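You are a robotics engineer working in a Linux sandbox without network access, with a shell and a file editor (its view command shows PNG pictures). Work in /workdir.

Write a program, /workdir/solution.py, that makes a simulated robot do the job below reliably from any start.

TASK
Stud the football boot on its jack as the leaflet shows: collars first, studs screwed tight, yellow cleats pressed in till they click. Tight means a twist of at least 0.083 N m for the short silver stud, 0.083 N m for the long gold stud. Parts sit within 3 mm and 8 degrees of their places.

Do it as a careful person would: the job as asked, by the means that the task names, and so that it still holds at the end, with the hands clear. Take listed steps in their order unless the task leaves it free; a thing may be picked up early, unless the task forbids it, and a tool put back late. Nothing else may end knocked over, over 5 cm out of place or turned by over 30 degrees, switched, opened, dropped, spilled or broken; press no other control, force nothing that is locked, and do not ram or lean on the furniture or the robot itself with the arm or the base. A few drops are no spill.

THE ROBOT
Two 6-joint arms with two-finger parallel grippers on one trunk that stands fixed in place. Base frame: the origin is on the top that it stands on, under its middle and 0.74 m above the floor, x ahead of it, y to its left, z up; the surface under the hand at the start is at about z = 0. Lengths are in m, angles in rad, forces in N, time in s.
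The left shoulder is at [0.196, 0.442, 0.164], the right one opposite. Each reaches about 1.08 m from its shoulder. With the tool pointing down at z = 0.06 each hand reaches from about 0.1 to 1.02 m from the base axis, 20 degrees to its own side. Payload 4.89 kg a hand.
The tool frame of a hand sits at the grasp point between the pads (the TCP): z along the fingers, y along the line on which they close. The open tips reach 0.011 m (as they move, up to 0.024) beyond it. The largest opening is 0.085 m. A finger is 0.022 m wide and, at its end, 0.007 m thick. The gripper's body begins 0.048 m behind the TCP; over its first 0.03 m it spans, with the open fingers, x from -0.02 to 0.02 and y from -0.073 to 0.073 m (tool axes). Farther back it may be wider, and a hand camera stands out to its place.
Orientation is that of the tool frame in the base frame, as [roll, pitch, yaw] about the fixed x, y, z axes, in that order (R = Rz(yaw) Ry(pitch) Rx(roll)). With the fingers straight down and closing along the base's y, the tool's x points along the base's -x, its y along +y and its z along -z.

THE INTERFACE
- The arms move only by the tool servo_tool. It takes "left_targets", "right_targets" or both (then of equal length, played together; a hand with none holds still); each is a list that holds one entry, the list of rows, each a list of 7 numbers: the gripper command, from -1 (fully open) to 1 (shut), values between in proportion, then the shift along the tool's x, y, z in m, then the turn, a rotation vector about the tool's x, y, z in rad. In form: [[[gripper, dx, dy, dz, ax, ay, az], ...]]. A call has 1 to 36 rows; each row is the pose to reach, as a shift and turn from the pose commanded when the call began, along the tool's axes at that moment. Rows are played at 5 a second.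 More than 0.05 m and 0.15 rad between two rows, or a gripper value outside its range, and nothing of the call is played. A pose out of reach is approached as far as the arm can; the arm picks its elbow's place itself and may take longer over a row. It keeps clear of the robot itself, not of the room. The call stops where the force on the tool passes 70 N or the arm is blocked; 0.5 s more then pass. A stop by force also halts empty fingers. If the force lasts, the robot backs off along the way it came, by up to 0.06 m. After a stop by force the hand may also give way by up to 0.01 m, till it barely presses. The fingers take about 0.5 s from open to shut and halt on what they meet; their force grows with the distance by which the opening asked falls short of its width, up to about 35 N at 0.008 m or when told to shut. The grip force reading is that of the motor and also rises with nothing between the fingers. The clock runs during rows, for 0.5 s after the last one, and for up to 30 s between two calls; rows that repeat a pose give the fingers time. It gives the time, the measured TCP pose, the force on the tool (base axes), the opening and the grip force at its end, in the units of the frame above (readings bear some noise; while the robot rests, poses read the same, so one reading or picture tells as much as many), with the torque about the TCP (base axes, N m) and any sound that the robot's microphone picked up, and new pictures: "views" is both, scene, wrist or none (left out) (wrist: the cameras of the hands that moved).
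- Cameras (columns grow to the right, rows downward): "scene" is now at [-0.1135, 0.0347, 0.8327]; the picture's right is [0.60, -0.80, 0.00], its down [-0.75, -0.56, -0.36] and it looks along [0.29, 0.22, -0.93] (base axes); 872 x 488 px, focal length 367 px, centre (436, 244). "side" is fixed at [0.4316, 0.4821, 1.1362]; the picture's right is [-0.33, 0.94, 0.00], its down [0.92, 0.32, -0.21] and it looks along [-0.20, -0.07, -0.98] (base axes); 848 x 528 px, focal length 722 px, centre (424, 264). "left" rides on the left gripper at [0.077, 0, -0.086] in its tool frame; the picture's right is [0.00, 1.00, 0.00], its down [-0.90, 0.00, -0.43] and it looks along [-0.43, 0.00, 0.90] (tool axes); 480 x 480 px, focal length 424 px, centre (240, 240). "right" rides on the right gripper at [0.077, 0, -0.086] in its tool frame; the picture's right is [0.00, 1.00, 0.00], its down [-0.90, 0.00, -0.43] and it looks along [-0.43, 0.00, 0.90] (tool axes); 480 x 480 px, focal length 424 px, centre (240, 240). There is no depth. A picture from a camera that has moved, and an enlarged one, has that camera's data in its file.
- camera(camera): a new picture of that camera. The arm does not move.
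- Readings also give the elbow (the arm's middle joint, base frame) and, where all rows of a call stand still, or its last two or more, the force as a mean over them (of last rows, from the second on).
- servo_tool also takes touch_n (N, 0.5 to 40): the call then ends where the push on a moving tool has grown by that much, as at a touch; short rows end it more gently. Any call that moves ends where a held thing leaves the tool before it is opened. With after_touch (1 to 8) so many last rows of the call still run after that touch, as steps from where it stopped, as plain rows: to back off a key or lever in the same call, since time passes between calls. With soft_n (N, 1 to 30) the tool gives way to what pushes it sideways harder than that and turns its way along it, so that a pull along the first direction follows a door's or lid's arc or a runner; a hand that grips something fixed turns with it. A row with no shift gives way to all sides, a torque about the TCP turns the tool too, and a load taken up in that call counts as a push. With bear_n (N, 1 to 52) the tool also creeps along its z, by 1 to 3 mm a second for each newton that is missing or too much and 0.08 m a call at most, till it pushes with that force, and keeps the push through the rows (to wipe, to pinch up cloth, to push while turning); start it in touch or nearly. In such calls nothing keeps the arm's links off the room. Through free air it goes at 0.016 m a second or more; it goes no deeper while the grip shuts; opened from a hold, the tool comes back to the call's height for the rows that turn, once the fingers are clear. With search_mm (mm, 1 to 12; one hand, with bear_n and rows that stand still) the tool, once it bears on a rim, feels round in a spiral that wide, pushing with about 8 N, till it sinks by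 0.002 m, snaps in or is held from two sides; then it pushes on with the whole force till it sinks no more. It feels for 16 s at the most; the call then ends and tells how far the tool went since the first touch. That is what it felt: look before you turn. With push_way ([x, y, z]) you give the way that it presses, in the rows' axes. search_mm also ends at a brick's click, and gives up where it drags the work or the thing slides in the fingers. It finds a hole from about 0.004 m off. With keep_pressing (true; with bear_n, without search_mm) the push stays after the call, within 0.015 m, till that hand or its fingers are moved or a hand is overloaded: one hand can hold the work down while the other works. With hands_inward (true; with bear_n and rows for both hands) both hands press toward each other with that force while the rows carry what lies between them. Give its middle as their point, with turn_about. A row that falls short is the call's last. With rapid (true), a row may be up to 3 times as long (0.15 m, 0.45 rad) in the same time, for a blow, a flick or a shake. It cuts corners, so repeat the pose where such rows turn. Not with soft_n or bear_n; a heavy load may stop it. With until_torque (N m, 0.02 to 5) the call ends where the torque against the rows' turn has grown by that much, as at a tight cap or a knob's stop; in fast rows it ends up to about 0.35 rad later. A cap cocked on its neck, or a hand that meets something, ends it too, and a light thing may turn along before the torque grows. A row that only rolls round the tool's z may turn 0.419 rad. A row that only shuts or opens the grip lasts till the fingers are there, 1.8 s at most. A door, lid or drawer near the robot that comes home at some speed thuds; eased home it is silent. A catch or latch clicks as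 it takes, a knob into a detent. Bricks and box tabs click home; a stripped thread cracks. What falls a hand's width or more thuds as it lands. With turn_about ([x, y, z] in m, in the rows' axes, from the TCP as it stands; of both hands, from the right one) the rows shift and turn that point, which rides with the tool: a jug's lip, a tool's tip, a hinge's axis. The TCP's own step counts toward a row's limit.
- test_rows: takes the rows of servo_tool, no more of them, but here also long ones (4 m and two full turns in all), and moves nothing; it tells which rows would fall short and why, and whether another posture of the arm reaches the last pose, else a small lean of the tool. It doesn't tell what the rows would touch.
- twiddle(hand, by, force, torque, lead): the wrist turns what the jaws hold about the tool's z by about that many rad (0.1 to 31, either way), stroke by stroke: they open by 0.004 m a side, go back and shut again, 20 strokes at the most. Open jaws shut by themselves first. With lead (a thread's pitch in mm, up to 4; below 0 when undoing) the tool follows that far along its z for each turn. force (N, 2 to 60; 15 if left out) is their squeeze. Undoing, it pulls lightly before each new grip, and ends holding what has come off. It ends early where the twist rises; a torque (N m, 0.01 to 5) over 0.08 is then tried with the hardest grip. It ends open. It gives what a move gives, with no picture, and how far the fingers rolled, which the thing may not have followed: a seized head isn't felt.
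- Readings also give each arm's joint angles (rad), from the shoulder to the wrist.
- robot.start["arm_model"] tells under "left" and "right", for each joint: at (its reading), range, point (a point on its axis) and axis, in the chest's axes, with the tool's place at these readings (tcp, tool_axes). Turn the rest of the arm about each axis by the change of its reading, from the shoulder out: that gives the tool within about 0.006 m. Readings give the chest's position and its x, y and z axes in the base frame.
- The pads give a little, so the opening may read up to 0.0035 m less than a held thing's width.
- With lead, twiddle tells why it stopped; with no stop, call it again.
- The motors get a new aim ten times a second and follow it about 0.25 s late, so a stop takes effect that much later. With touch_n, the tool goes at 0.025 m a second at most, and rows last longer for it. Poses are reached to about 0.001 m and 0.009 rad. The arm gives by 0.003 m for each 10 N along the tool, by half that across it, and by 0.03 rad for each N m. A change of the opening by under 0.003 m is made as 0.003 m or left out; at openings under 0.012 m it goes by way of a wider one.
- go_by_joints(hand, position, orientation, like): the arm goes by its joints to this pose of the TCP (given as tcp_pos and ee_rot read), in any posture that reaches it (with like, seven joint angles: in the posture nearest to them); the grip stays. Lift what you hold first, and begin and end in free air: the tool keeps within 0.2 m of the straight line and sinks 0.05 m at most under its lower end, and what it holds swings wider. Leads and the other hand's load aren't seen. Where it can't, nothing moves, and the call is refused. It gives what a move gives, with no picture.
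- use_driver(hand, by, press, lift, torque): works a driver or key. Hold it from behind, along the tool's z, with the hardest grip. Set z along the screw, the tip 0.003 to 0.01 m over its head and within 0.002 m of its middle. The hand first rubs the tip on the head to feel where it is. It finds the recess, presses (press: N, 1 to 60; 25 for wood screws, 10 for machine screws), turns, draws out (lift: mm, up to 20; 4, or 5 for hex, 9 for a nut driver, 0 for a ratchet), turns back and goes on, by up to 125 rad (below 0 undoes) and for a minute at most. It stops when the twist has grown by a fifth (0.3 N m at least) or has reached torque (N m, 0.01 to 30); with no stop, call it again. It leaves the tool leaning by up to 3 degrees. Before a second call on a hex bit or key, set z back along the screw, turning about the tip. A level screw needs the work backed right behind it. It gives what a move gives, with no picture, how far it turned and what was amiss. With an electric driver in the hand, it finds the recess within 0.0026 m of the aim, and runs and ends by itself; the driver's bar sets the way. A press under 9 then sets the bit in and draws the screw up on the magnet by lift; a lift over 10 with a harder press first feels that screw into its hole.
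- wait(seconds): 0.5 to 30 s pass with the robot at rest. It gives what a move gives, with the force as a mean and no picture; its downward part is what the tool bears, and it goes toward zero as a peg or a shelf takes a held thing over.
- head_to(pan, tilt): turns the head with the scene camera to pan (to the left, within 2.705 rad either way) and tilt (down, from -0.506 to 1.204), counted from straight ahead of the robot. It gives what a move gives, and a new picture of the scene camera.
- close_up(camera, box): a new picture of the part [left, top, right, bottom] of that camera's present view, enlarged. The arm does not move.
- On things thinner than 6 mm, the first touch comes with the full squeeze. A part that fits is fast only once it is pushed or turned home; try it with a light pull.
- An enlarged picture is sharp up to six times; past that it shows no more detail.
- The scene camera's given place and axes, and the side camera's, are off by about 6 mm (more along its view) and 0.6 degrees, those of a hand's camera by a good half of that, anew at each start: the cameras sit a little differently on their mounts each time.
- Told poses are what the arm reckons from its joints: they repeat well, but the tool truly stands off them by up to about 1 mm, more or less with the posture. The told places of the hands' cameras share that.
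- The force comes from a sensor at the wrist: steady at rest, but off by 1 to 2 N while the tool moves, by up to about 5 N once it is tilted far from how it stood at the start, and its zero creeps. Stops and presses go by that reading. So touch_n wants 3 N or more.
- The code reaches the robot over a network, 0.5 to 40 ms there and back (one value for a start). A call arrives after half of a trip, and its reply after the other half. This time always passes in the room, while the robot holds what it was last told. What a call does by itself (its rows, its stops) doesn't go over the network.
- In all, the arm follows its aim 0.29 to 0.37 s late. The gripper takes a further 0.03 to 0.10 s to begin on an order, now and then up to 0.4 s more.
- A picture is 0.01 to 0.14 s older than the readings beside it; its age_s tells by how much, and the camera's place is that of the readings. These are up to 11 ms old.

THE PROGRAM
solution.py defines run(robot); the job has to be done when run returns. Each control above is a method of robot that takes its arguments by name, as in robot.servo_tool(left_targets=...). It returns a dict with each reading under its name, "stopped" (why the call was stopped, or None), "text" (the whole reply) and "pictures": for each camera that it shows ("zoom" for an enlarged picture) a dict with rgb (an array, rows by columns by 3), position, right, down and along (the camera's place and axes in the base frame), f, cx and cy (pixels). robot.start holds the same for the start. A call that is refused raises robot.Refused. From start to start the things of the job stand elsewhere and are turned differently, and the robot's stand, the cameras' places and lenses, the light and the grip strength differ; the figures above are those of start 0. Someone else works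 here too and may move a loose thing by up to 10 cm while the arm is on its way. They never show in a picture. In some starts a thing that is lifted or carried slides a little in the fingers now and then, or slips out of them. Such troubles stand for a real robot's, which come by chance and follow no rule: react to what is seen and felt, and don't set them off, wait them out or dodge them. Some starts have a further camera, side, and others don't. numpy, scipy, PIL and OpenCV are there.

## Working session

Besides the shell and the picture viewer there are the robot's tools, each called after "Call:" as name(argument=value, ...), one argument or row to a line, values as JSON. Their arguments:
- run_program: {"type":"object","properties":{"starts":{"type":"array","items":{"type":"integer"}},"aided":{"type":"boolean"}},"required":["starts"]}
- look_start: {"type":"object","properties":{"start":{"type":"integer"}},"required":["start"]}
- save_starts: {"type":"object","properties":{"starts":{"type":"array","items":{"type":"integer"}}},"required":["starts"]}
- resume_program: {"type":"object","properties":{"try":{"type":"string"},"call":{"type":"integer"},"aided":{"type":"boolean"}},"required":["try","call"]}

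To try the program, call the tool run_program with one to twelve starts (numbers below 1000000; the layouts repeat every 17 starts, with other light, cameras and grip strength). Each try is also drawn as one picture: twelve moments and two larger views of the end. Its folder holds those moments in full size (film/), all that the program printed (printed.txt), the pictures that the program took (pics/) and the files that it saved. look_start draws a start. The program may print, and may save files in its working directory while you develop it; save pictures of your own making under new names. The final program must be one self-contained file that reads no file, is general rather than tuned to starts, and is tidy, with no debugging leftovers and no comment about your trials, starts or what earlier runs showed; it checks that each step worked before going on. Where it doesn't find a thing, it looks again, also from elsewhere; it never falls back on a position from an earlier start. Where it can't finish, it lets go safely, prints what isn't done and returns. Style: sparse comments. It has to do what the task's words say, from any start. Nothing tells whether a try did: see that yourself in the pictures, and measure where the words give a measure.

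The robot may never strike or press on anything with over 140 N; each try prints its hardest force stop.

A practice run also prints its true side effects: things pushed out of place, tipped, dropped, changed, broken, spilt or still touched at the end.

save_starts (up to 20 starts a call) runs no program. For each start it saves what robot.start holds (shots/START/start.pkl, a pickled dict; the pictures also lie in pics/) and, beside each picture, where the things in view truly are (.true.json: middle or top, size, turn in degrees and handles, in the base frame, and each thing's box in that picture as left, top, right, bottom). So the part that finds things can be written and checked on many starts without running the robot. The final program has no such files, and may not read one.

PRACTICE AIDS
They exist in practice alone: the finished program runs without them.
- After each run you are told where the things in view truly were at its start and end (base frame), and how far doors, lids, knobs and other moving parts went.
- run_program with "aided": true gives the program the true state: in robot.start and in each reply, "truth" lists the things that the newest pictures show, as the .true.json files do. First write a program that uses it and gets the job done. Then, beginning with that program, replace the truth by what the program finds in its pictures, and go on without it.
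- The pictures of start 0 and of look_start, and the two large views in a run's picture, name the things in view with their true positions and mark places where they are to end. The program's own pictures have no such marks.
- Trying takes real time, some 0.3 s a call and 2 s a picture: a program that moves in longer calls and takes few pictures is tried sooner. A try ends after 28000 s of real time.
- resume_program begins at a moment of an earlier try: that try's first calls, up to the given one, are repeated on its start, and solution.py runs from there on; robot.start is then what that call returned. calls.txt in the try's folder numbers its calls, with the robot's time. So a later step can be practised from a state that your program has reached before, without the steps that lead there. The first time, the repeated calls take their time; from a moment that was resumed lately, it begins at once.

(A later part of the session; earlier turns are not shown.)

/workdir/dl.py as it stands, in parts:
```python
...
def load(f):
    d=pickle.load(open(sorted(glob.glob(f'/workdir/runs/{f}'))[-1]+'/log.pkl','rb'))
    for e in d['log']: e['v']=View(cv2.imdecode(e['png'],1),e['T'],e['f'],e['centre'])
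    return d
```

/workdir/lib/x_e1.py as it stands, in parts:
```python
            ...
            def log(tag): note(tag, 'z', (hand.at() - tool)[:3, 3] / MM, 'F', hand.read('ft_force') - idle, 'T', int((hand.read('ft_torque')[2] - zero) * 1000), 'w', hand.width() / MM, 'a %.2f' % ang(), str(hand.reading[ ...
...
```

```bash
cd /workdir/lib; cat j_moves.py k_carry.py l_fit.py m_job.py
```

```text
# ------------------------------------------------------ moving and looking

SWEEPS = (0.42, 0.16, -0.1, -0.36)


class Worker:
    """Both hands, and what they know of the bench."""

    def __init__(self, robot):
        self.hands, self.bench = [Hand(robot, name) for name in ('right', 'left')], None
        self.lost, self.shunned, self.trying = [], [], None

    def other(self, hand):
        return self.hands[hand is self.hands[0]]

    def blocks(self, hand, without=None):
        """What a hand has to keep clear of, with the other one parked."""
        if self.bench:
            known = self.bench.blocks(without or hand.part)
        else:
            wall = max(0.63, hand.aim[0, 3] + 0.2) / MM
            known = [*TRUNK, Block(box((100, 900), (-900, 900), (0, 270))), Block(box((wall, 999), (-900, 900), (0, 1500)))]
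        return [TABLE, *known, *PARKED[self.other(hand).name]]

    def reach(self, hand, T, blocks):
        def way(A, B):
            return route(hand.name, A, B, hand.balls(), blocks)

        if poses := way(hand.aim, T):
            return hand.move(poses)
        for via in (PARK[hand.name], *[pose((0.36, T[1, 3], 0.4), down(yaw)) for yaw in (0, 1.5, -1.5, 3)]):
            if arm_room(hand.name, [via], hand.balls(), blocks)[0] > 0.02 and (
                    last := way(via, T)) and (first := way(hand.aim, via)):
                return hand.move(first + last)
        raise Trouble('no free way')

    def park(self, hand):
        other = self.other(hand)
        if gap(hand.aim, PARK[hand.name])[0] > 0.01:
            self.reach(hand, PARK[hand.name], self.blocks(hand) + idle_blocks(other.name, other.aim))

    def travel(self, hand, T, opening=None):
        self.park(self.other(hand))
        if opening is not None and abs(opening - hand.opening) > MM:
            hand.grip(opening)
        self.reach(hand, T, self.blocks(hand))

    def effort(self, hand, tools, haste=1.0):
        """A cost for each tool pose, for the way to it and for being like one that went wrong before."""
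        distance, angle = gap(hand.aim, np.array(tools))
        failures = [gap(T, np.array(tools)) for name, T in self.shunned if name == hand.name]
        return haste * (0.6 * distance + 0.12 * angle) + sum(2.0 * (d < 0.03) * (a < 0.3) for d, a in failures)

    def wide(self, hand):
        view, other = hand.look(), self.other(hand)
        view.screens += [*arm_blocks(hand.name, hand.aim), *arm_blocks(other.name, other.aim), *TRUNK]
        return view

    def sweep(self, ys, xs=(0.2, 0.39), neighbours=2):
        """Pictures from high over these strips of the bench, each with its neighbours from a step aside."""
        views = []
        for k, y in enumerate(ys):
            hand = self.hands[y > 0]
            for x in xs[::(-1) ** k]:
                R = down(0, (22 if x < 0.3 else 7) * DEG)
                T = pose(np.array([x, y, 0.58]) - R @ MOUNT[:3, 3], R)
                self.travel(hand, T, OPEN)
                if hand.mount is MOUNT:
                    hand.calibrate()
                views.append(self.wide(hand))
                for step in (np.sign(0.3 - x) * X, -np.sign(y) * Y)[:neighbours]:
                    hand.go(shifted(T, 0.06 * step))
                    views.append(self.wide(hand))
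        return views

    def survey(self):
        """Finds the fixtures and whatever else stands on the bench, and gives the pictures."""
        self.park(self.hands[0])
        self.park(self.hands[1])
        views = self.sweep(SWEEPS)
        fits = [find_fixture(views[::3], *shapes) for shapes in FIXTURES]
        note('fixtures', *[float(q) for q, _ in fits])
        if min(quality for quality, _ in fits) < 0.6:
            raise Trouble('the holder, the tray or the boot was not found')
        bench = Bench(*[T for _, T in fits])
        ys = [T[1, 3] for _, T in fits]
        if min(ys) - 0.24 < min(SWEEPS):
            views += self.sweep([min(ys) - 0.3])
        clouds = [relief(views[i], views[i + 1:i + 3]) for i in range(0, len(views), 3)]
        bench.others = other_things(clouds, [*TRUNK, *bench.fixtures]) + [fence(min(ys) - 0.42, -1), fence(max(ys) + 0.42, 1)]
        self.bench = bench
        return [view for i, view in enumerate(views) if i % 3 != 1]

    def overlook(self, point, distance=0.26):
        """Brings a camera to where it has a clear view of a point, and gives its hand."""
        options, rim = [], point + ring(0.012, 0.003, 6)
        screens = [b for b in self.bench.blocks() if b.high[2] > point[2] + 0.02]
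        for hand in self.hands:
            poses = [hand.aim]
            for yaw, tilt, far in itertools.product(range(-135, 181, 45), (25, 8, -10, 45, 60), (0, 0.14)):
                R = down(yaw * DEG, tilt * DEG)
                poses.append(pose(point - R @ (MOUNT[:3, 3] + (distance + far) * MOUNT[:3, 2]), R))
            for T in itertools.compress(poses, arm_room(hand.name, poses, hand.balls(), self.blocks(hand))[0] > 0.02):
                camera = T @ MOUNT
                ray = point - camera[:3, 3]
                u, v, depth = ray @ camera[:3, :3]
                if 0.7 < depth / distance < 1.7 and abs(u) < 0.4 * depth and -0.4 < v / depth < 0.02:
                    hidden = np.any([b.hides(rim, camera[:3, 3]) for b in screens], 0).mean()
                    cost = 4 * hidden + (norm(ray[:2]) / ray[2]) ** 2 + 2 * depth + 0.1 * (T is not hand.aim)
                    options.append((cost + self.effort(hand, [T])[0], hand, T))
        if not options:
            raise Trouble('a place is out of sight')
        _, hand, T = min(options, key=lambda option: option[0])
        if T is not hand.aim:
            self.travel(hand, T)
        return hand

    def inspect(self, spot):
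        hand = self.overlook(spot)
        view = hand.zoom(spot, 0.035)
        view.screens += self.bench.blocks()
        part = self.bench.identify(view, spot)
        known = part and any(norm(p.middle() - part.middle()) < 7 * MM for p in self.bench.parts)
        if part and not known and part.kind in self.bench.missing():
            self.bench.parts.append(part)
            note('found', part.kind.name[:7], part.middle() / MM, 'lean', np.arccos(part.T[2, 2]) / DEG, bool(part.seat))
        else:
            self.bench.blanks.append(spot)

    def hunt(self, views, most):
        """Inspects the likeliest spots in these pictures till no part is missing."""
        bench = self.bench
        spots = bench.spots(views)
        for _ in range(most):
            here = self.hands[0].aim if gap(self.hands[0].aim, PARK['right'])[0] > 0.01 else self.hands[1].aim
            spots = [(s, p, kinds) for s, p, kinds in spots if set(kinds) & set(bench.missing())
                     and all(norm(part.middle() - p) > 0.013 for part in bench.parts)]
            if not spots:
                break
            spot = max(spots, key=lambda s: min(s[0], 0.9) * 0.5 ** sum(norm(b - s[1]) < 0.01 for b in bench.blanks)
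                       / (1 + norm((s[1] - here[:3, 3])[:2])))[1]
            spots = [s for s in spots if norm(s[1] - spot) > 0.008]
            try:
                self.inspect(spot)
            except Trouble:
                bench.blanks.append(spot)


# ---------------------------------------------------------------- carrying

class Carrier(Worker):
    def goals(self, seats, part):
        return [Goal(T, T[2, 3], seat) for seat in seats if part.kind in seat.kinds and self.bench.vacant(seat, part)
                for T in seat.poses()]

    def best_goal(self, hand, grasp, width, goals, blocks):
        tools = np.array([goal.T @ grasp for goal in goals])
        tools[:, 2, 3] += release_pose(goals[0], grasp, width + PLAY)[1]
        costs = way_costs(hand.name, tools, width + PLAY, blocks) + self.effort(hand, tools, 0.5)
        costs += [goal.cost for goal in goals]
        return costs.min(), goals[costs.argmin()]

    def plan(self, part, goals, limit=np.inf, tilts=TILTS, jaws=None):
        """The easiest way to take a part such that it can be put at one of the goals; None if there is none."""
        floor, options, plans = self.bench.floor(part), [], []
        blocks = {hand: self.blocks(hand, part) for hand in self.hands}
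        for jaw in (part.kind.jaws if jaws is None else jaws) if goals else ():
            width, found = np.ptp(part.kind.shape.corners @ jaw), holds(part, floor, jaw, goals[0], tilts)
            tools = np.array([part.T @ grasp for _, grasp in found])
            for hand in self.hands if found else ():
                costs = way_costs(hand.name, tools, width + PLAY, blocks[hand])
                if costs.min() < np.inf:
                    costs += view_costs(tools, part.middle(), blocks[hand]) + self.effort(hand, tools)
                    options += [Plan(cost + own, hand, grasp, width) for cost, (own, grasp) in zip(costs, found)]
        for plan in sorted(options, key=lambda plan: plan.cost)[:80]:
            if plan.cost >= limit or plans and (len(plans) > 3 or plan.cost > plans[0].cost):
                break
            cost = plan.cost + self.best_goal(plan.hand, plan.grasp, plan.width, goals, blocks[plan.hand])[0]
            plans += [plan._replace(cost=cost)] * int(cost < limit)
        return min(plans, key=lambda plan: plan.cost, default=None)

    def places(self, part, R, onward):
        """Free places to lay a part in this attitude, from which it is easily taken on to one of the onward goals."""
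        kind = part.kind
        laid = [(kind.laid(turn(yaw * DEG * Z) @ R, p), p[2]) for p in self.bench.free_points(part) for yaw in range(0, 360, 30)]
        poses, costs = np.array([T for T, _ in laid]), np.full(len(laid), np.inf)
        for hand in self.hands if laid and onward else ():
            blocks, level = self.blocks(hand, part), abs(kind.jaws @ R[2])
            for jaw in kind.jaws[level < level.min() + 0.01][::5 if kind is COLLAR and R[2, 2] > 0.99 else 1]:
                width = np.ptp(kind.shape.corners @ jaw)
                found = holds(Part(kind, poses[0]), laid[0][1], jaw, onward[0], TILTS)
                for own, grasp in sorted(found, key=lambda hold: hold[0])[:3]:
                    own += self.best_goal(hand, grasp, width, onward, blocks)[0]
                    if own < np.inf:
                        costs = np.minimum(costs, own + way_costs(hand.name, poses @ grasp, width + PLAY, blocks))
        return [Goal(*laid[i], None, costs[i] - costs.min()) for i in costs.argsort()[:40] if costs[i] < np.inf]

    def forget(self, part):
        """Has a part looked for anew."""
        self.bench.parts.remove(part)
        self.lost.append(part.middle())

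    def recheck(self, hand, part, view=None):
        """Measures a part anew in a close picture."""
        view = view or hand.zoom(part.middle(), 0.03)
        view.screens += self.bench.blocks(part)
        spins = (0,) if part.kind is COLLAR else range(-30, 30, 10) if part.seat and part.kind in STUDS else (0, -8, 8)
        poses = [pose(part.T[:3, 3], turn(spin * DEG * Z) @ part.T[:3, :3]) for spin in spins]
        seen = Part(part.kind, locate(part.kind.shape, poses, view, 0.005, part.kind.spread)[1])
        astray = part.seat and (norm((seen.T - part.seat.T)[:2, 3]) > 2.5 * MM or seen.T[2, 2] < 0.985)
        shown = seen.shows(view)
        note('recheck', part.kind.name[:7], np.round(np.multiply(getattr(seen, 'stat', 0), 100)), (seen.T - part.T)[:3, 3] / MM, gap(seen.T, part.T)[1] / DEG)
        if astray or not shown:
            self.forget(part)
            raise Trouble(f'a {part.kind.name} is not where it should be')
        part.T = seen.T

    def take(self, part, goals, **ways):
        """Shuts a hand on a part; gives that hand, or None if no grasp suits the goals."""
        plan = self.plan(part, goals, **ways)
        for _ in range(4):
            if plan is None:
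                return None
            hand, before = plan.hand, back(part.T @ plan.grasp, STANDOFF)
            self.trying = (hand.name, part.T @ plan.grasp)
            self.travel(hand, before, plan.width + PLAY)
            self.trying = None
            self.recheck(hand, part)
            plan = self.plan(part, goals, **ways)
            if plan and plan.hand is hand and np.dot(gap(before, back(part.T @ plan.grasp, STANDOFF)), (1, 0.05)) < 0.03:
                break
        else:
            raise Trouble('no steady grasp')
        tool = part.T @ plan.grasp
        self.trying = (hand.name, tool)
        self.travel(hand, back(tool, STANDOFF), plan.width + PLAY)
        hand.go(back(tool, 0.018), 0.015)
        if hand.feel(tool):
            if gap(hand.at(), tool)[0] > 3 * MM:
                raise Trouble('the fingers met something')
            hand.go(shifted(hand.aim, MM * Z))
        hand.clasp(plan.width)
        note('pick', hand.name, 'cost', plan.cost, 'tilt', np.arcsin(tool[2, 0]) / DEG, 'w', plan.width / MM, hand.width() / MM, hand.read('ft_force'))
        if hand.empty():
            raise Trouble('the fingers shut on nothing')
        hand.part, hand.hold, hand.source = part, inverse(hand.at()) @ part.T, Goal(part.T, self.bench.floor(part), part.seat)
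        hand.hold[1, 3], part.seat, self.trying = inverse(plan.grasp)[1, 3], None, None
        return hand

    def check_hold(self, hand, view):
        """Measures how the part sits in the fingers, but for its distance from the camera."""
        part, tool = hand.part, hand.at()
        held, shape, fits = tool @ hand.hold, part.kind.shape, []
        middle = apply(held, part.kind.middle)
        near, ray = view.around(middle, 0.028, 0.2 * MM), unit(middle - view.eye)
        across = unit(np.cross(tool[:3, 1], ray))
        axes = np.c_[across, np.cross(ray, across), ray]
        for spin, slide in itertools.product((0, -15, 15, 30) if part.kind in STUDS else (0,), (0, -2, 2, -4, 4)):
            T = shifted(held, slide * MM * across) @ pose(R=turn(spin * DEG * Z))
            T = refine([(shape, near)], T, [MM, 0.5 * MM, 0, 0.03, 0.08, 0.03], axes, (8, 5, 3, 2))
            fits.append((match(shape, T, near) - np.dot(gap(T @ pose(R=turn(-spin * DEG * Z)), held), (10, 0.1)), T))
        part.T = max(fits, key=lambda fit: fit[0])[1]
        hold = inverse(tool) @ part.T
        note('hold', match(shape, part.T, near), (hold - hand.hold)[:3, 3] / MM, turn_of(hold[:3, :3] @ hand.hold[:3, :3].T) / DEG, hand.width() / MM)
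        hand.hold = hold

    def find_seat(self, hand, seat, view):
        """How far a seat is from where it was taken to be, across the line of sight."""
        view.screens.append(hand.part.block())
        place = seat.below or seat
        quality, T = locate(seat.mark, [place.T], view, 0.003, [2 * MM, 2 * MM, 0, 0, 0, 0])
        shift, ray = T[:3, 3] - place.T[:3, 3], unit(T[:3, 3] - view.eye)
        note('seat', quality, (shift - shift @ ray * ray) / MM)
        if seat.below:
            self.recheck(hand, self.bench.on(seat.below), view)
        return (shift - shift @ ray * ray) * (quality > 0.6)

    def aim(self, hand, goals):
        """Brings the held part near the best goal; gives that, the tool's pose for it and how far this is raised."""
        part, opening = hand.part, hand.width() + PLAY
        for _ in range(3):
            cost, goal = self.best_goal(hand, inverse(hand.hold), hand.width(), goals, self.blocks(hand))
            if cost == np.inf:
                break
            first, lift = release_pose(goal, inverse(hand.hold), opening)
            self.trying = (hand.name, first)
            self.travel(hand, back(shifted(first, RISE * Z), STANDOFF))
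            if goal.seat is None:
                return goal, first, lift
            view = hand.zoom([goal.T[:3, 3], apply(hand.aim @ hand.hold, part.kind.middle)], 0.025)
            self.check_hold(hand, view)
            shift = self.find_seat(hand, goal.seat, view)
            spins = [shifted(goal.T, shift) @ pose(R=turn(spin * DEG * Z)) for spin in range(-40, 41, 2)
                     if spin == 0 or part.kind is not CLEAT]
            goal = goal._replace(T=min(spins, key=lambda T: gap(T, part.T)[1]), floor=goal.floor + shift[2])
            tool, lift = release_pose(goal, inverse(hand.hold), opening)
            if gap(tool, first)[1] < 0.1:
                return goal, tool, lift
        raise Trouble('no room to put the part')

    def lower(self, hand, tool, depth):
        """Lowers a part this deep into its seat; where it bears on the rim, tries again a little aside."""
        for T in probes(tool):
            above = shifted(T, (depth + 2.5 * MM) * Z)
            hand.go(above, 0.02)
            idle = hand.bear(above)
            push = hand.bear(shifted(T, max(depth - 3.5 * MM, -0.5 * MM) * Z)) - idle
            note('probe', (T - tool)[:3, 3] / MM, push, (hand.at() - hand.aim)[:3, 3] / MM)
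            if push < 4:
                return T
            hand.go(above)
        raise Trouble('a part does not go into its seat')

    def release(self, hand, goal):
        part = hand.part
        part.T, part.seat, hand.part = goal.T, goal.seat, None
        hand.grip(hand.width() + PLAY)
        hand.go(back(hand.aim, STANDOFF), 0.015)
        return part

    def put(self, hand, goals):
        """Puts the held part at one of the goals, and looks that it is there."""
        goal, tool, lift = self.aim(hand, goals)
        if goal.seat:
            hand.bear(shifted(self.lower(hand, tool, hand.part.kind.depth - lift), -0.5 * MM * Z))
        else:
            hand.go(shifted(tool, RISE * Z), 0.015)
            hand.feel(tool)
        note('put', 'lift', lift / MM, (hand.at() - tool)[:3, 3] / MM, hand.read('ft_force'), 'tilt', np.arcsin(tool[2, 0]) / DEG, goal.T[:3, 3] / MM)
        part = self.release(hand, goal)
        if goal.seat:
            self.recheck(hand, part)
        else:
            self.forget(part)
        self.trying = None
        return part


# --------------------------------------------------------------- fastening

TIGHT, FLAT = 0.083, 60 * DEG
UPRIGHT = dict(tilts=[0])


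class Fitter(Carrier):
    pass


class Job(Fitter):
    pass
```

```bash
cd /workdir; cat lib_v1/l_job_old.py lib/x_dev.py lib/x_e1.py lib/x_t1.py
```

```text
# ----------------------------------------------------------------- the job

AWKWARD = 8


class Job(Carrier):
    def search(self):
        """Looks for missing parts: where they were last, round there, and then everywhere."""
        while self.lost and self.bench.missing():
            spot = self.bench.below(self.lost.pop()) + 6 * MM * Z
            self.inspect(spot)
            if self.bench.missing():
                self.hunt([self.wide(self.overlook(spot, 0.36))], 4)
        if self.bench.missing():
            self.hunt(self.survey(), 30)

    def move_on(self, parts, seats):
        """Takes the handiest of some loose parts to a seat, or else lays one such that this can be done next."""
        plans = [(self.plan(part, self.goals(seats, part), AWKWARD), part) for part in parts if not part.stages()]
        plans = [(plan.cost, part) for plan, part in plans if plan]
        part = min(plans, key=lambda plan: plan[0])[1] if plans else parts[0]
        goals = self.goals(seats, part)
        note('---', part.kind.name, part.middle() / MM, 'direct' if plans else 'relay', len(part.stages()))
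        for R in part.stages():
            goals = self.places(part, R, goals)
        hand = self.pick(part, goals, limit=AWKWARD + 1)
        if not hand:
            goals = self.places(part, part.T[:3, :3], goals)
            hand = (self.pick(part, goals) or self.pick(part, goals, jaws=rough_jaws(part, 180))
                    or self.pick(part, goals, jaws=rough_jaws(part, 15)))
        if not hand:
            self.bench.parts.sort(key=lambda other: other is part)
            raise Trouble(f'a {part.kind.name} is out of reach')
        self.put(hand, goals)

    def fit(self, seats):
        """Takes a stud or a cleat from the holder and fits it in one of these seats."""
        kind = seats[0].kinds[0]
        ways = dict(tilts=[0], jaws=kind.jaws[1::2])
        plans = [(self.plan(part, self.goals(seats, part), **ways), part) for part in self.bench.parts
                 if part.kind is kind and part.seat in self.bench.stands]
        part = min(plans, key=lambda plan: plan[0].cost if plan[0] else np.inf)[1]
        note('=== fit', kind.name)
        hand = self.pick(part, self.goals(seats, part), **ways)
        if not hand:
            raise Trouble(f'a {kind.name} is out of reach')
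        (self.press if kind is CLEAT else self.screw)(hand, self.goals(seats, part))

    def screw(self, hand, goals):
        goal, tool, _ = self.aim(hand, goals)
        upright = turn(np.cross(tool[:3, 2], -Z)) @ tool[:3, :3]
        tip = -hand.part.kind.depth * Z
        tool = pose(apply(goal.T, tip) - upright @ apply(hand.hold, tip), upright)
        rolls = np.arange(-350, 351, 10) * DEG
        stuck = arm_room(hand.name, [tool @ pose(R=turn(a * Z)) for a in rolls], gripper_balls(0.02), self.blocks(hand))[0] < MM
        low, high = rolls[stuck & (rolls < 0)].max() + 15 * DEG, rolls[stuck & (rolls > 0)].min() - 15 * DEG
        stroke = (high - low - 0.8) // (60 * DEG) * 60 * DEG
        note('rolls', low / DEG, high / DEG, stroke / DEG)
        def log(tag): note(tag, 'z', (hand.at() - tool)[:3, 3] / MM, 'F', hand.read('ft_force') - idle, 'T', (hand.read('ft_torque')[2] - zero) * 1000, 'w', hand.width() / MM, str(hand.reading['stopped'])[:40], *[l for l in hand.reading['text'].split('\n') if 'sound' in l or 'hear' in l])
        for T in probes(tool)[:5]:
            hand.go(shifted(T, RISE * Z), 0.02)
            idle, zero = hand.read('ft_force'), hand.read('ft_torque')[2]
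            for z in (8, 7, 6, 5, 4, 3, 2):
                hand.go(shifted(T, z * MM * Z), 3 * MM); log('down%d' % z)
                if (hand.read('ft_force') - idle)[2] > 6:
                    break
            hand.roll(low); log('back')
            hand.roll(stroke); log('first')
            here = hand.aim
            hand.play([shifted(here, 3.5 * MM * Z)] * 3); log('pull')
            if (hand.read('ft_force') - idle)[2] < -2.5:
                break
        else:
            raise Trouble('a stud does not take')
        hand.play([shifted(here, 1.5 * MM * Z)] * 2)
        part, hand.part = hand.part, None
        part.T, part.seat = goal.T, goal.seat
        start = pose([*goal.T[:2, 3], hand.aim[2, 3]], upright @ turn(low * Z))
        for k in range(int(50 / stroke)):
            start = shifted(start, -0.8 * MM * stroke / (2 * np.pi) * Z)
            hand.grip(0.02)
            hand.roll(-stroke)
            hand.go(start)
            zero = hand.read('ft_torque')[2]
            hand.clasp(0.013); log('clasp')
            stopped = hand.roll(stroke, until_torque=0.06); log('stroke%d' % k)
            if stopped:
                break
        for k in range(8):
            hand.play([hand.aim @ pose(R=turn(0.1 * Z))] * 4); log('tight')
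            if hand.width() > 0.0142:
                break
        hand.grip(0.021); log('open')
        hand.go(back(hand.aim, STANDOFF), 0.015)
        self.trying = None
        self.recheck(hand, part)

    def press(self, hand, goals):
        goal, tool, _ = self.aim(hand, goals)
        def log(tag): note(tag, 'z', (hand.at() - tool)[:3, 3] / MM, 'F', hand.read('ft_force') - idle, 'w', hand.width() / MM, str(hand.reading['stopped'])[:40], *[l for l in hand.reading['text'].split('\n') if not l.startswith(('left_', 'right_', 'time', 'chest', 'head'))])
        hand.go(shifted(tool, 9 * MM * Z), 0.02)
        idle = hand.read('ft_force')
        for z in range(7, -5, -1):
            hand.play([shifted(tool, z * MM * Z)] * 3); log('down%d' % z)
            if (hand.read('ft_force') - idle)[2] > 8:
                break
        hand.play([shifted(hand.aim, 2 * MM * Z)] * 3)
        part = self.release(hand, goal)
        hand.zoom(part.middle(), 0.03)
        hand.grip(0)
        tool = pose(goal.T[:3, 3] + (12 * MM + tip_of(0)) * Z, tool[:3, :3])
        hand.go(shifted(tool, 8 * MM * Z), 0.02)
        for z in np.arange(6, -16, -1.5):
            hand.play([shifted(tool, z * MM * Z)] * 3); log('push%.0f' % z)
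            if (hand.read('ft_force') - idle)[2] > 48:
                break
        hand.play([shifted(tool, 8 * MM * Z)] * 3)
        hand.go(back(hand.aim, STANDOFF), 0.015)
        hand.grip(0.03)
        self.trying = None
        self.recheck(hand, part)

    def step(self):
        """Does the next thing; tells whether there was any."""
        bench = self.bench
        loose = [part for part in bench.parts if part.seat is None]
        unfitted = [seat for seat in bench.seats if not bench.on(seat)]
        if holding := [hand for hand in self.hands if hand.part]:
            self.put(holding[0], [holding[0].source])
        elif bench.missing():
            self.search()
        elif lying := [part for part in loose if part.kind is not COLLAR]:
            self.move_on(lying, bench.stands)
        elif loose:
            self.move_on(loose, bench.seats)
        elif unfitted:
            self.fit([seat for seat in unfitted if seat.kinds == unfitted[0].kinds])
        else:
            return False
        return True

    def recover(self):
        if self.trying:
            self.shunned.append(self.trying)
        self.trying = None
        for hand in self.hands:
            if hand.part and hand.empty():
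                self.bench.parts.remove(hand.part)
                self.lost.append(apply(hand.at() @ hand.hold, hand.part.kind.middle))
                hand.part = None

import pickle, time, os, sys
np.set_printoptions(precision=4, suppress=True, linewidth=200)
LOG = []; TAG = ['']; LAST_REPLY = [None]; CALLS = [0]; TRACE = []
class Spy:
    def __init__(self, robot): self._r = robot; self.start = robot.start; self.Refused = robot.Refused
    def __getattr__(self, k):
        f = getattr(self._r, k)
        def g(**a):
            CALLS[0] += 1; LAST_REPLY[0] = r = f(**a)
            TRACE.append(dict(n=CALLS[0], name=k, args=a, reply={q: v for q, v in r.items() if q not in ('pictures', 'truth')}, tag=TAG[0])); return r
        return g
_init = Hand.__init__
def init(self, robot, name): _init(self, robot if isinstance(robot, Spy) else Spy(robot), name)
Hand.__init__ = init
_look = Hand.look
def look(self, box=None):
    v = _look(self, box)
    LOG.append(dict(tag=TAG[0], hand=self.name, png=cv2.imencode('.png', v.rgb)[1], T=v.T, f=v.f, centre=v.centre, tool=self.at(), mount=self.mount,
                    opening=self.width(), box=box, t=self.reading['time'], call=CALLS[0], truth=LAST_REPLY[0].get('truth'), view=v))
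    return v
Hand.look = look
def dump(**k):
    pickle.dump(dict(log=[{**e, 'view': None, 'screens': [b.__dict__ for b in e['view'].screens] if e['box'] is not None else []} for e in LOG], trace=TRACE, **k), open('log.pkl', 'wb'))
_play = Hand.play
def play(self, poses, openings=None, **o):
    start = self.aim; n = len(TRACE)
    r = _play(self, poses, openings, **o)
    TRACE[n].update(start=start, poses=poses, result=r, hand=self.name)
    return r
Hand.play = play

def note(*a):
    line = ' '.join(x if isinstance(x, str) else np.array2string(np.round(x, 1), separator=',').replace(' ', '') if isinstance(x, np.ndarray) else '%.2f' % x if isinstance(x, float) else str(x) for x in a)
    with open('notes.txt', 'a') as f: f.write('%d %s\n' % (CALLS[0], line))
class Pk(pickle.Pickler):
    def persistent_id(self, o):
        if isinstance(o, Spy): return 'ROBOT'
        return NAMES.get(id(o))
class Uk(pickle.Unpickler):
    def persistent_load(self, k): return self.robot if k == 'ROBOT' else GLOBALS[k]
INSERT = BORE
GLOBALS = globals()
NAMES = {id(v): k for k, v in list(GLOBALS.items()) if k != "INSERT" if isinstance(v, (Kind, Outline, Solid)) or k == 'MOUNT' or isinstance(v, type) and v.__module__ == Hand.__module__}
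def save(job, label=''):
    keep = [h.reading for h in job.hands]
    for h in job.hands: h.reading = {k: v for k, v in h.reading.items() if k not in ('pictures', 'truth')}
    with open('state_%d.pkl' % CALLS[0], 'wb') as f: Pk(f).dump(job)
    note('STATE', label, 't', float(max(h.reading['time'] for h in job.hands)))
def restore(robot, run, call):
    u = Uk(open('/workdir/runs/%s/state_%d.pkl' % (run, call), 'rb')); u.robot = Spy(robot); CALLS[0] = call
    return u.load()
def truth(job, word=''):
    return [(x['centre'], x['yaw'], x['tilt']) for x in LAST_REPLY[0].get('truth', []) if word in x['name']]

import traceback
INSERT = BORE
def run(robot):
    job = restore(robot, '021_start4', 519); b = job.bench
    try:
        for k in range(3):
            seats = [s for s in b.seats[6:10] if not b.on(s)]
            part = [p for p in b.parts if p.kind is SILVER and p.seat in b.stands][0]
            goals = job.goals(seats, part)
            hand = job.take(part, goals, tilts=[0], jaws=SILVER.jaws[1::2]); hand.lift()
            goal, tool, _ = job.aim(hand, goals)
            upright = turn(np.cross(tool[:3, 2], -Z)) @ tool[:3, :3]
            tip = -hand.part.kind.depth * Z
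            tool = pose(apply(goal.T, tip) - upright @ apply(hand.hold, tip), upright)
            rolls = np.arange(-350, 351, 10) * DEG
            stuck = arm_room(hand.name, [tool @ pose(R=turn(a * Z)) for a in rolls], gripper_balls(0.02), job.blocks(hand))[0] < MM
            low, high = rolls[stuck & (rolls < 0)].max() + 15 * DEG, rolls[stuck & (rolls > 0)].min() - 15 * DEG
            note('rolls', low / DEG, high / DEG)
            def ang(): return turn_of(upright.T @ hand.at()[:3, :3])[2]
            def log(tag): note(tag, 'z', (hand.at() - tool)[:3, 3] / MM, 'F', hand.read('ft_force') - idle, 'T', int((hand.read('ft_torque')[2] - zero) * 1000), 'w', hand.width() / MM, 'a %.2f' % ang(), str(hand.reading['stopped'])[:20], *[l for l in hand.reading['text'].split('\n') if 'hear' in l])
            hand.go(shifted(tool, RISE * Z), 0.02)
            ts = []
            for _ in range(10 if k == 0 else 4):
                hand.bear(hand.aim); ts.append(hand.read('ft_torque')[2])
            note('zero', np.array(ts) * 1000); zero = np.mean(ts); idle = hand.read('mean force')
            for z in (7, 6, 5, 4, 3, 2) if k == 0 else (2.5,):
                hand.bear(shifted(tool, z * MM * Z)); log('down%s' % z)
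            hand.bear(shifted(tool, 8 * MM * Z)); log('pull')
            hand.bear(shifted(tool, 2.5 * MM * Z)); log('down')
            angle = 0
            for a in (0.3, 0.6, 0.6):
                if angle + a > high: break
                hand.roll(a); angle += a; log('rolled')
                P = hand.aim
                hand.bear(shifted(P, 5.5 * MM * Z)); log('pull')
                hand.bear(P)
            hand.bear(shifted(hand.aim, 2 * MM * Z)); log('ease')
            hand.part = None; part.T, part.seat = goal.T, goal.seat
            planes = []
            def plane():
                T = hand.at(); planes.append((*T[:2, 1], T[:2, 1] @ (T - goal.T)[:2, 3]))
            plane(); turned = angle
            z = goal.T[2, 3] + tip_of(0.013) + 2.3 * MM
            def regrip(angle):
                A = np.vstack([planes[-4:], [(0.2, 0, 0), (0, 0.2, 0)]])
                axis = goal.T[:2, 3] + np.linalg.lstsq(A[:, :2], A[:, 2], rcond=None)[0]
                hand.grip(0.0195)
                step = (angle - low) // FLAT * FLAT
                hand.roll(-step); angle -= step
                hand.go(pose([*axis, z], upright @ turn(angle * Z)))
                hand.clasp(0.013); log('clasp'); plane()
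                return angle
            for _ in range(14):
                angle = regrip(angle)
                stopped = hand.roll(high - angle, until_torque=0.06); log('stroke'); plane()
                a = angle + (ang() - angle + 0.2) % (2 * np.pi) - 0.2; turned += a - angle; angle = a
                if stopped: break
            note('turned', turned)
            if high - angle < 1.2: angle = regrip(angle)
            for _ in range(9):
                hand.play([hand.aim @ pose(R=turn(0.1 * Z))] * 2); angle += 0.1; log('tight')
                ts = []
                for _ in range(2): hand.play([hand.aim]); ts.append(hand.read('ft_torque')[2] - zero)
                note('   ', np.array(ts) * 1000, hand.width() / MM)
                if hand.width() > (0.0142, 0.0135, 0.0135)[k]: break
            hand.grip(0.0195); hand.go(back(hand.aim, STANDOFF)); job.recheck(hand, part); hand.go(back(hand.aim, -STANDOFF))
            def align(angle):
                d = (turn_of((upright @ turn(angle * Z)).T @ (part.T[:3, :3] @ np.diag([1, -1, -1])))[2] + FLAT / 2) % FLAT - FLAT / 2
                note('align', d); hand.roll(d); return angle + d
            angle = align(angle)
            if k == 2:
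                angle = regrip(angle)
                hand.roll(2 * FLAT); log('fast'); hand.play([hand.aim]); log('rest'); angle += 2 * FLAT
                hand.grip(0.0195); hand.go(back(hand.aim, STANDOFF)); job.recheck(hand, part); hand.go(back(hand.aim, -STANDOFF))
                angle = align(angle)
            if angle - low < 1.5: hand.roll(FLAT); angle += FLAT
            hand.clasp(0.013); log('clasp')
            for _ in range(14):
                hand.play([hand.aim @ pose(R=turn(-0.05 * Z))] * 2); log('undo')
            hand.grip(0.0195); hand.go(back(hand.aim, STANDOFF)); job.recheck(hand, part)
    except Exception:
        traceback.print_exc()
    dump()

import traceback
def run(robot):
    job = Job(robot); bad = 0
    try:
        job.hunt(job.survey(), 40)
        for _ in range(90):
            save(job)
            try:
                if not job.step(): break
            except Trouble as e:
                note('TROUBLE', str(e)[:90]); job.recover(); bad += 1
                if bad > 12: break
    except Exception:
        traceback.print_exc()
    print('troubles', bad, 'calls', CALLS[0]); dump()
```

```bash
cd /workdir; python3 - <<'E'
import pickle,glob,collections,re
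c=collections.Counter(); st=collections.Counter()
class U(pickle.Unpickler):
    def find_class(self,m,n):
        try: return super().find_class(m,n)
        except Exception: return type(n,(),{})
for f in sorted(glob.glob('runs/0[12]*/log.pkl')):
    try: d=U(open(f,'rb')).load()
    except Exception as e: print(f,e); continue
    if not isinstance(d,dict) or 'trace' not in d: continue
    for t in d['trace']:
        r=t['reply']
        for l in r.get('text','').split('\n'):
            if 'hear' in l or 'sound' in l or 'crack' in l: c[l[:100]]+=1
        if r.get('stopped'): st[re.sub(r'[\d.]+','#',r['stopped'])[:230]]+=1
        for k in r:
            if 'hear' in k or 'sound' in k: c['KEY '+k+' '+repr(r[k])[:40]]+=1
print(c); 
for k,v in st.items(): print(v,k)
E
```

```text
Counter({'heard: snap': 4, "KEY heard 'snap'": 4, 'heard: thud': 2, "KEY heard 'thud'": 2})
5 stopped in row # (left hand): the held thing left the tool; the commanded pose is now the measured one
17 stopped in row # (right hand): the force on the tool changed by as much as was asked; the commanded pose now lies on the row's line, as far along as the tool got
2 stopped in row # (right hand): the force on the tool passed its limit at # N (the readings are from after the stop); the commanded pose is now the measured one
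1 stopped in row # (right hand): the arm was blocked; the commanded pose is now the measured one
2 stopped in row # (left hand): the force on the tool changed by as much as was asked; the commanded pose now lies on the row's line, as far along as the tool got
11 stopped in row # (left hand): the torque grew by the amount asked; the commanded pose is now the measured one
3 stopped in row # (right hand): the held thing left the tool; the commanded pose is now the measured one
```

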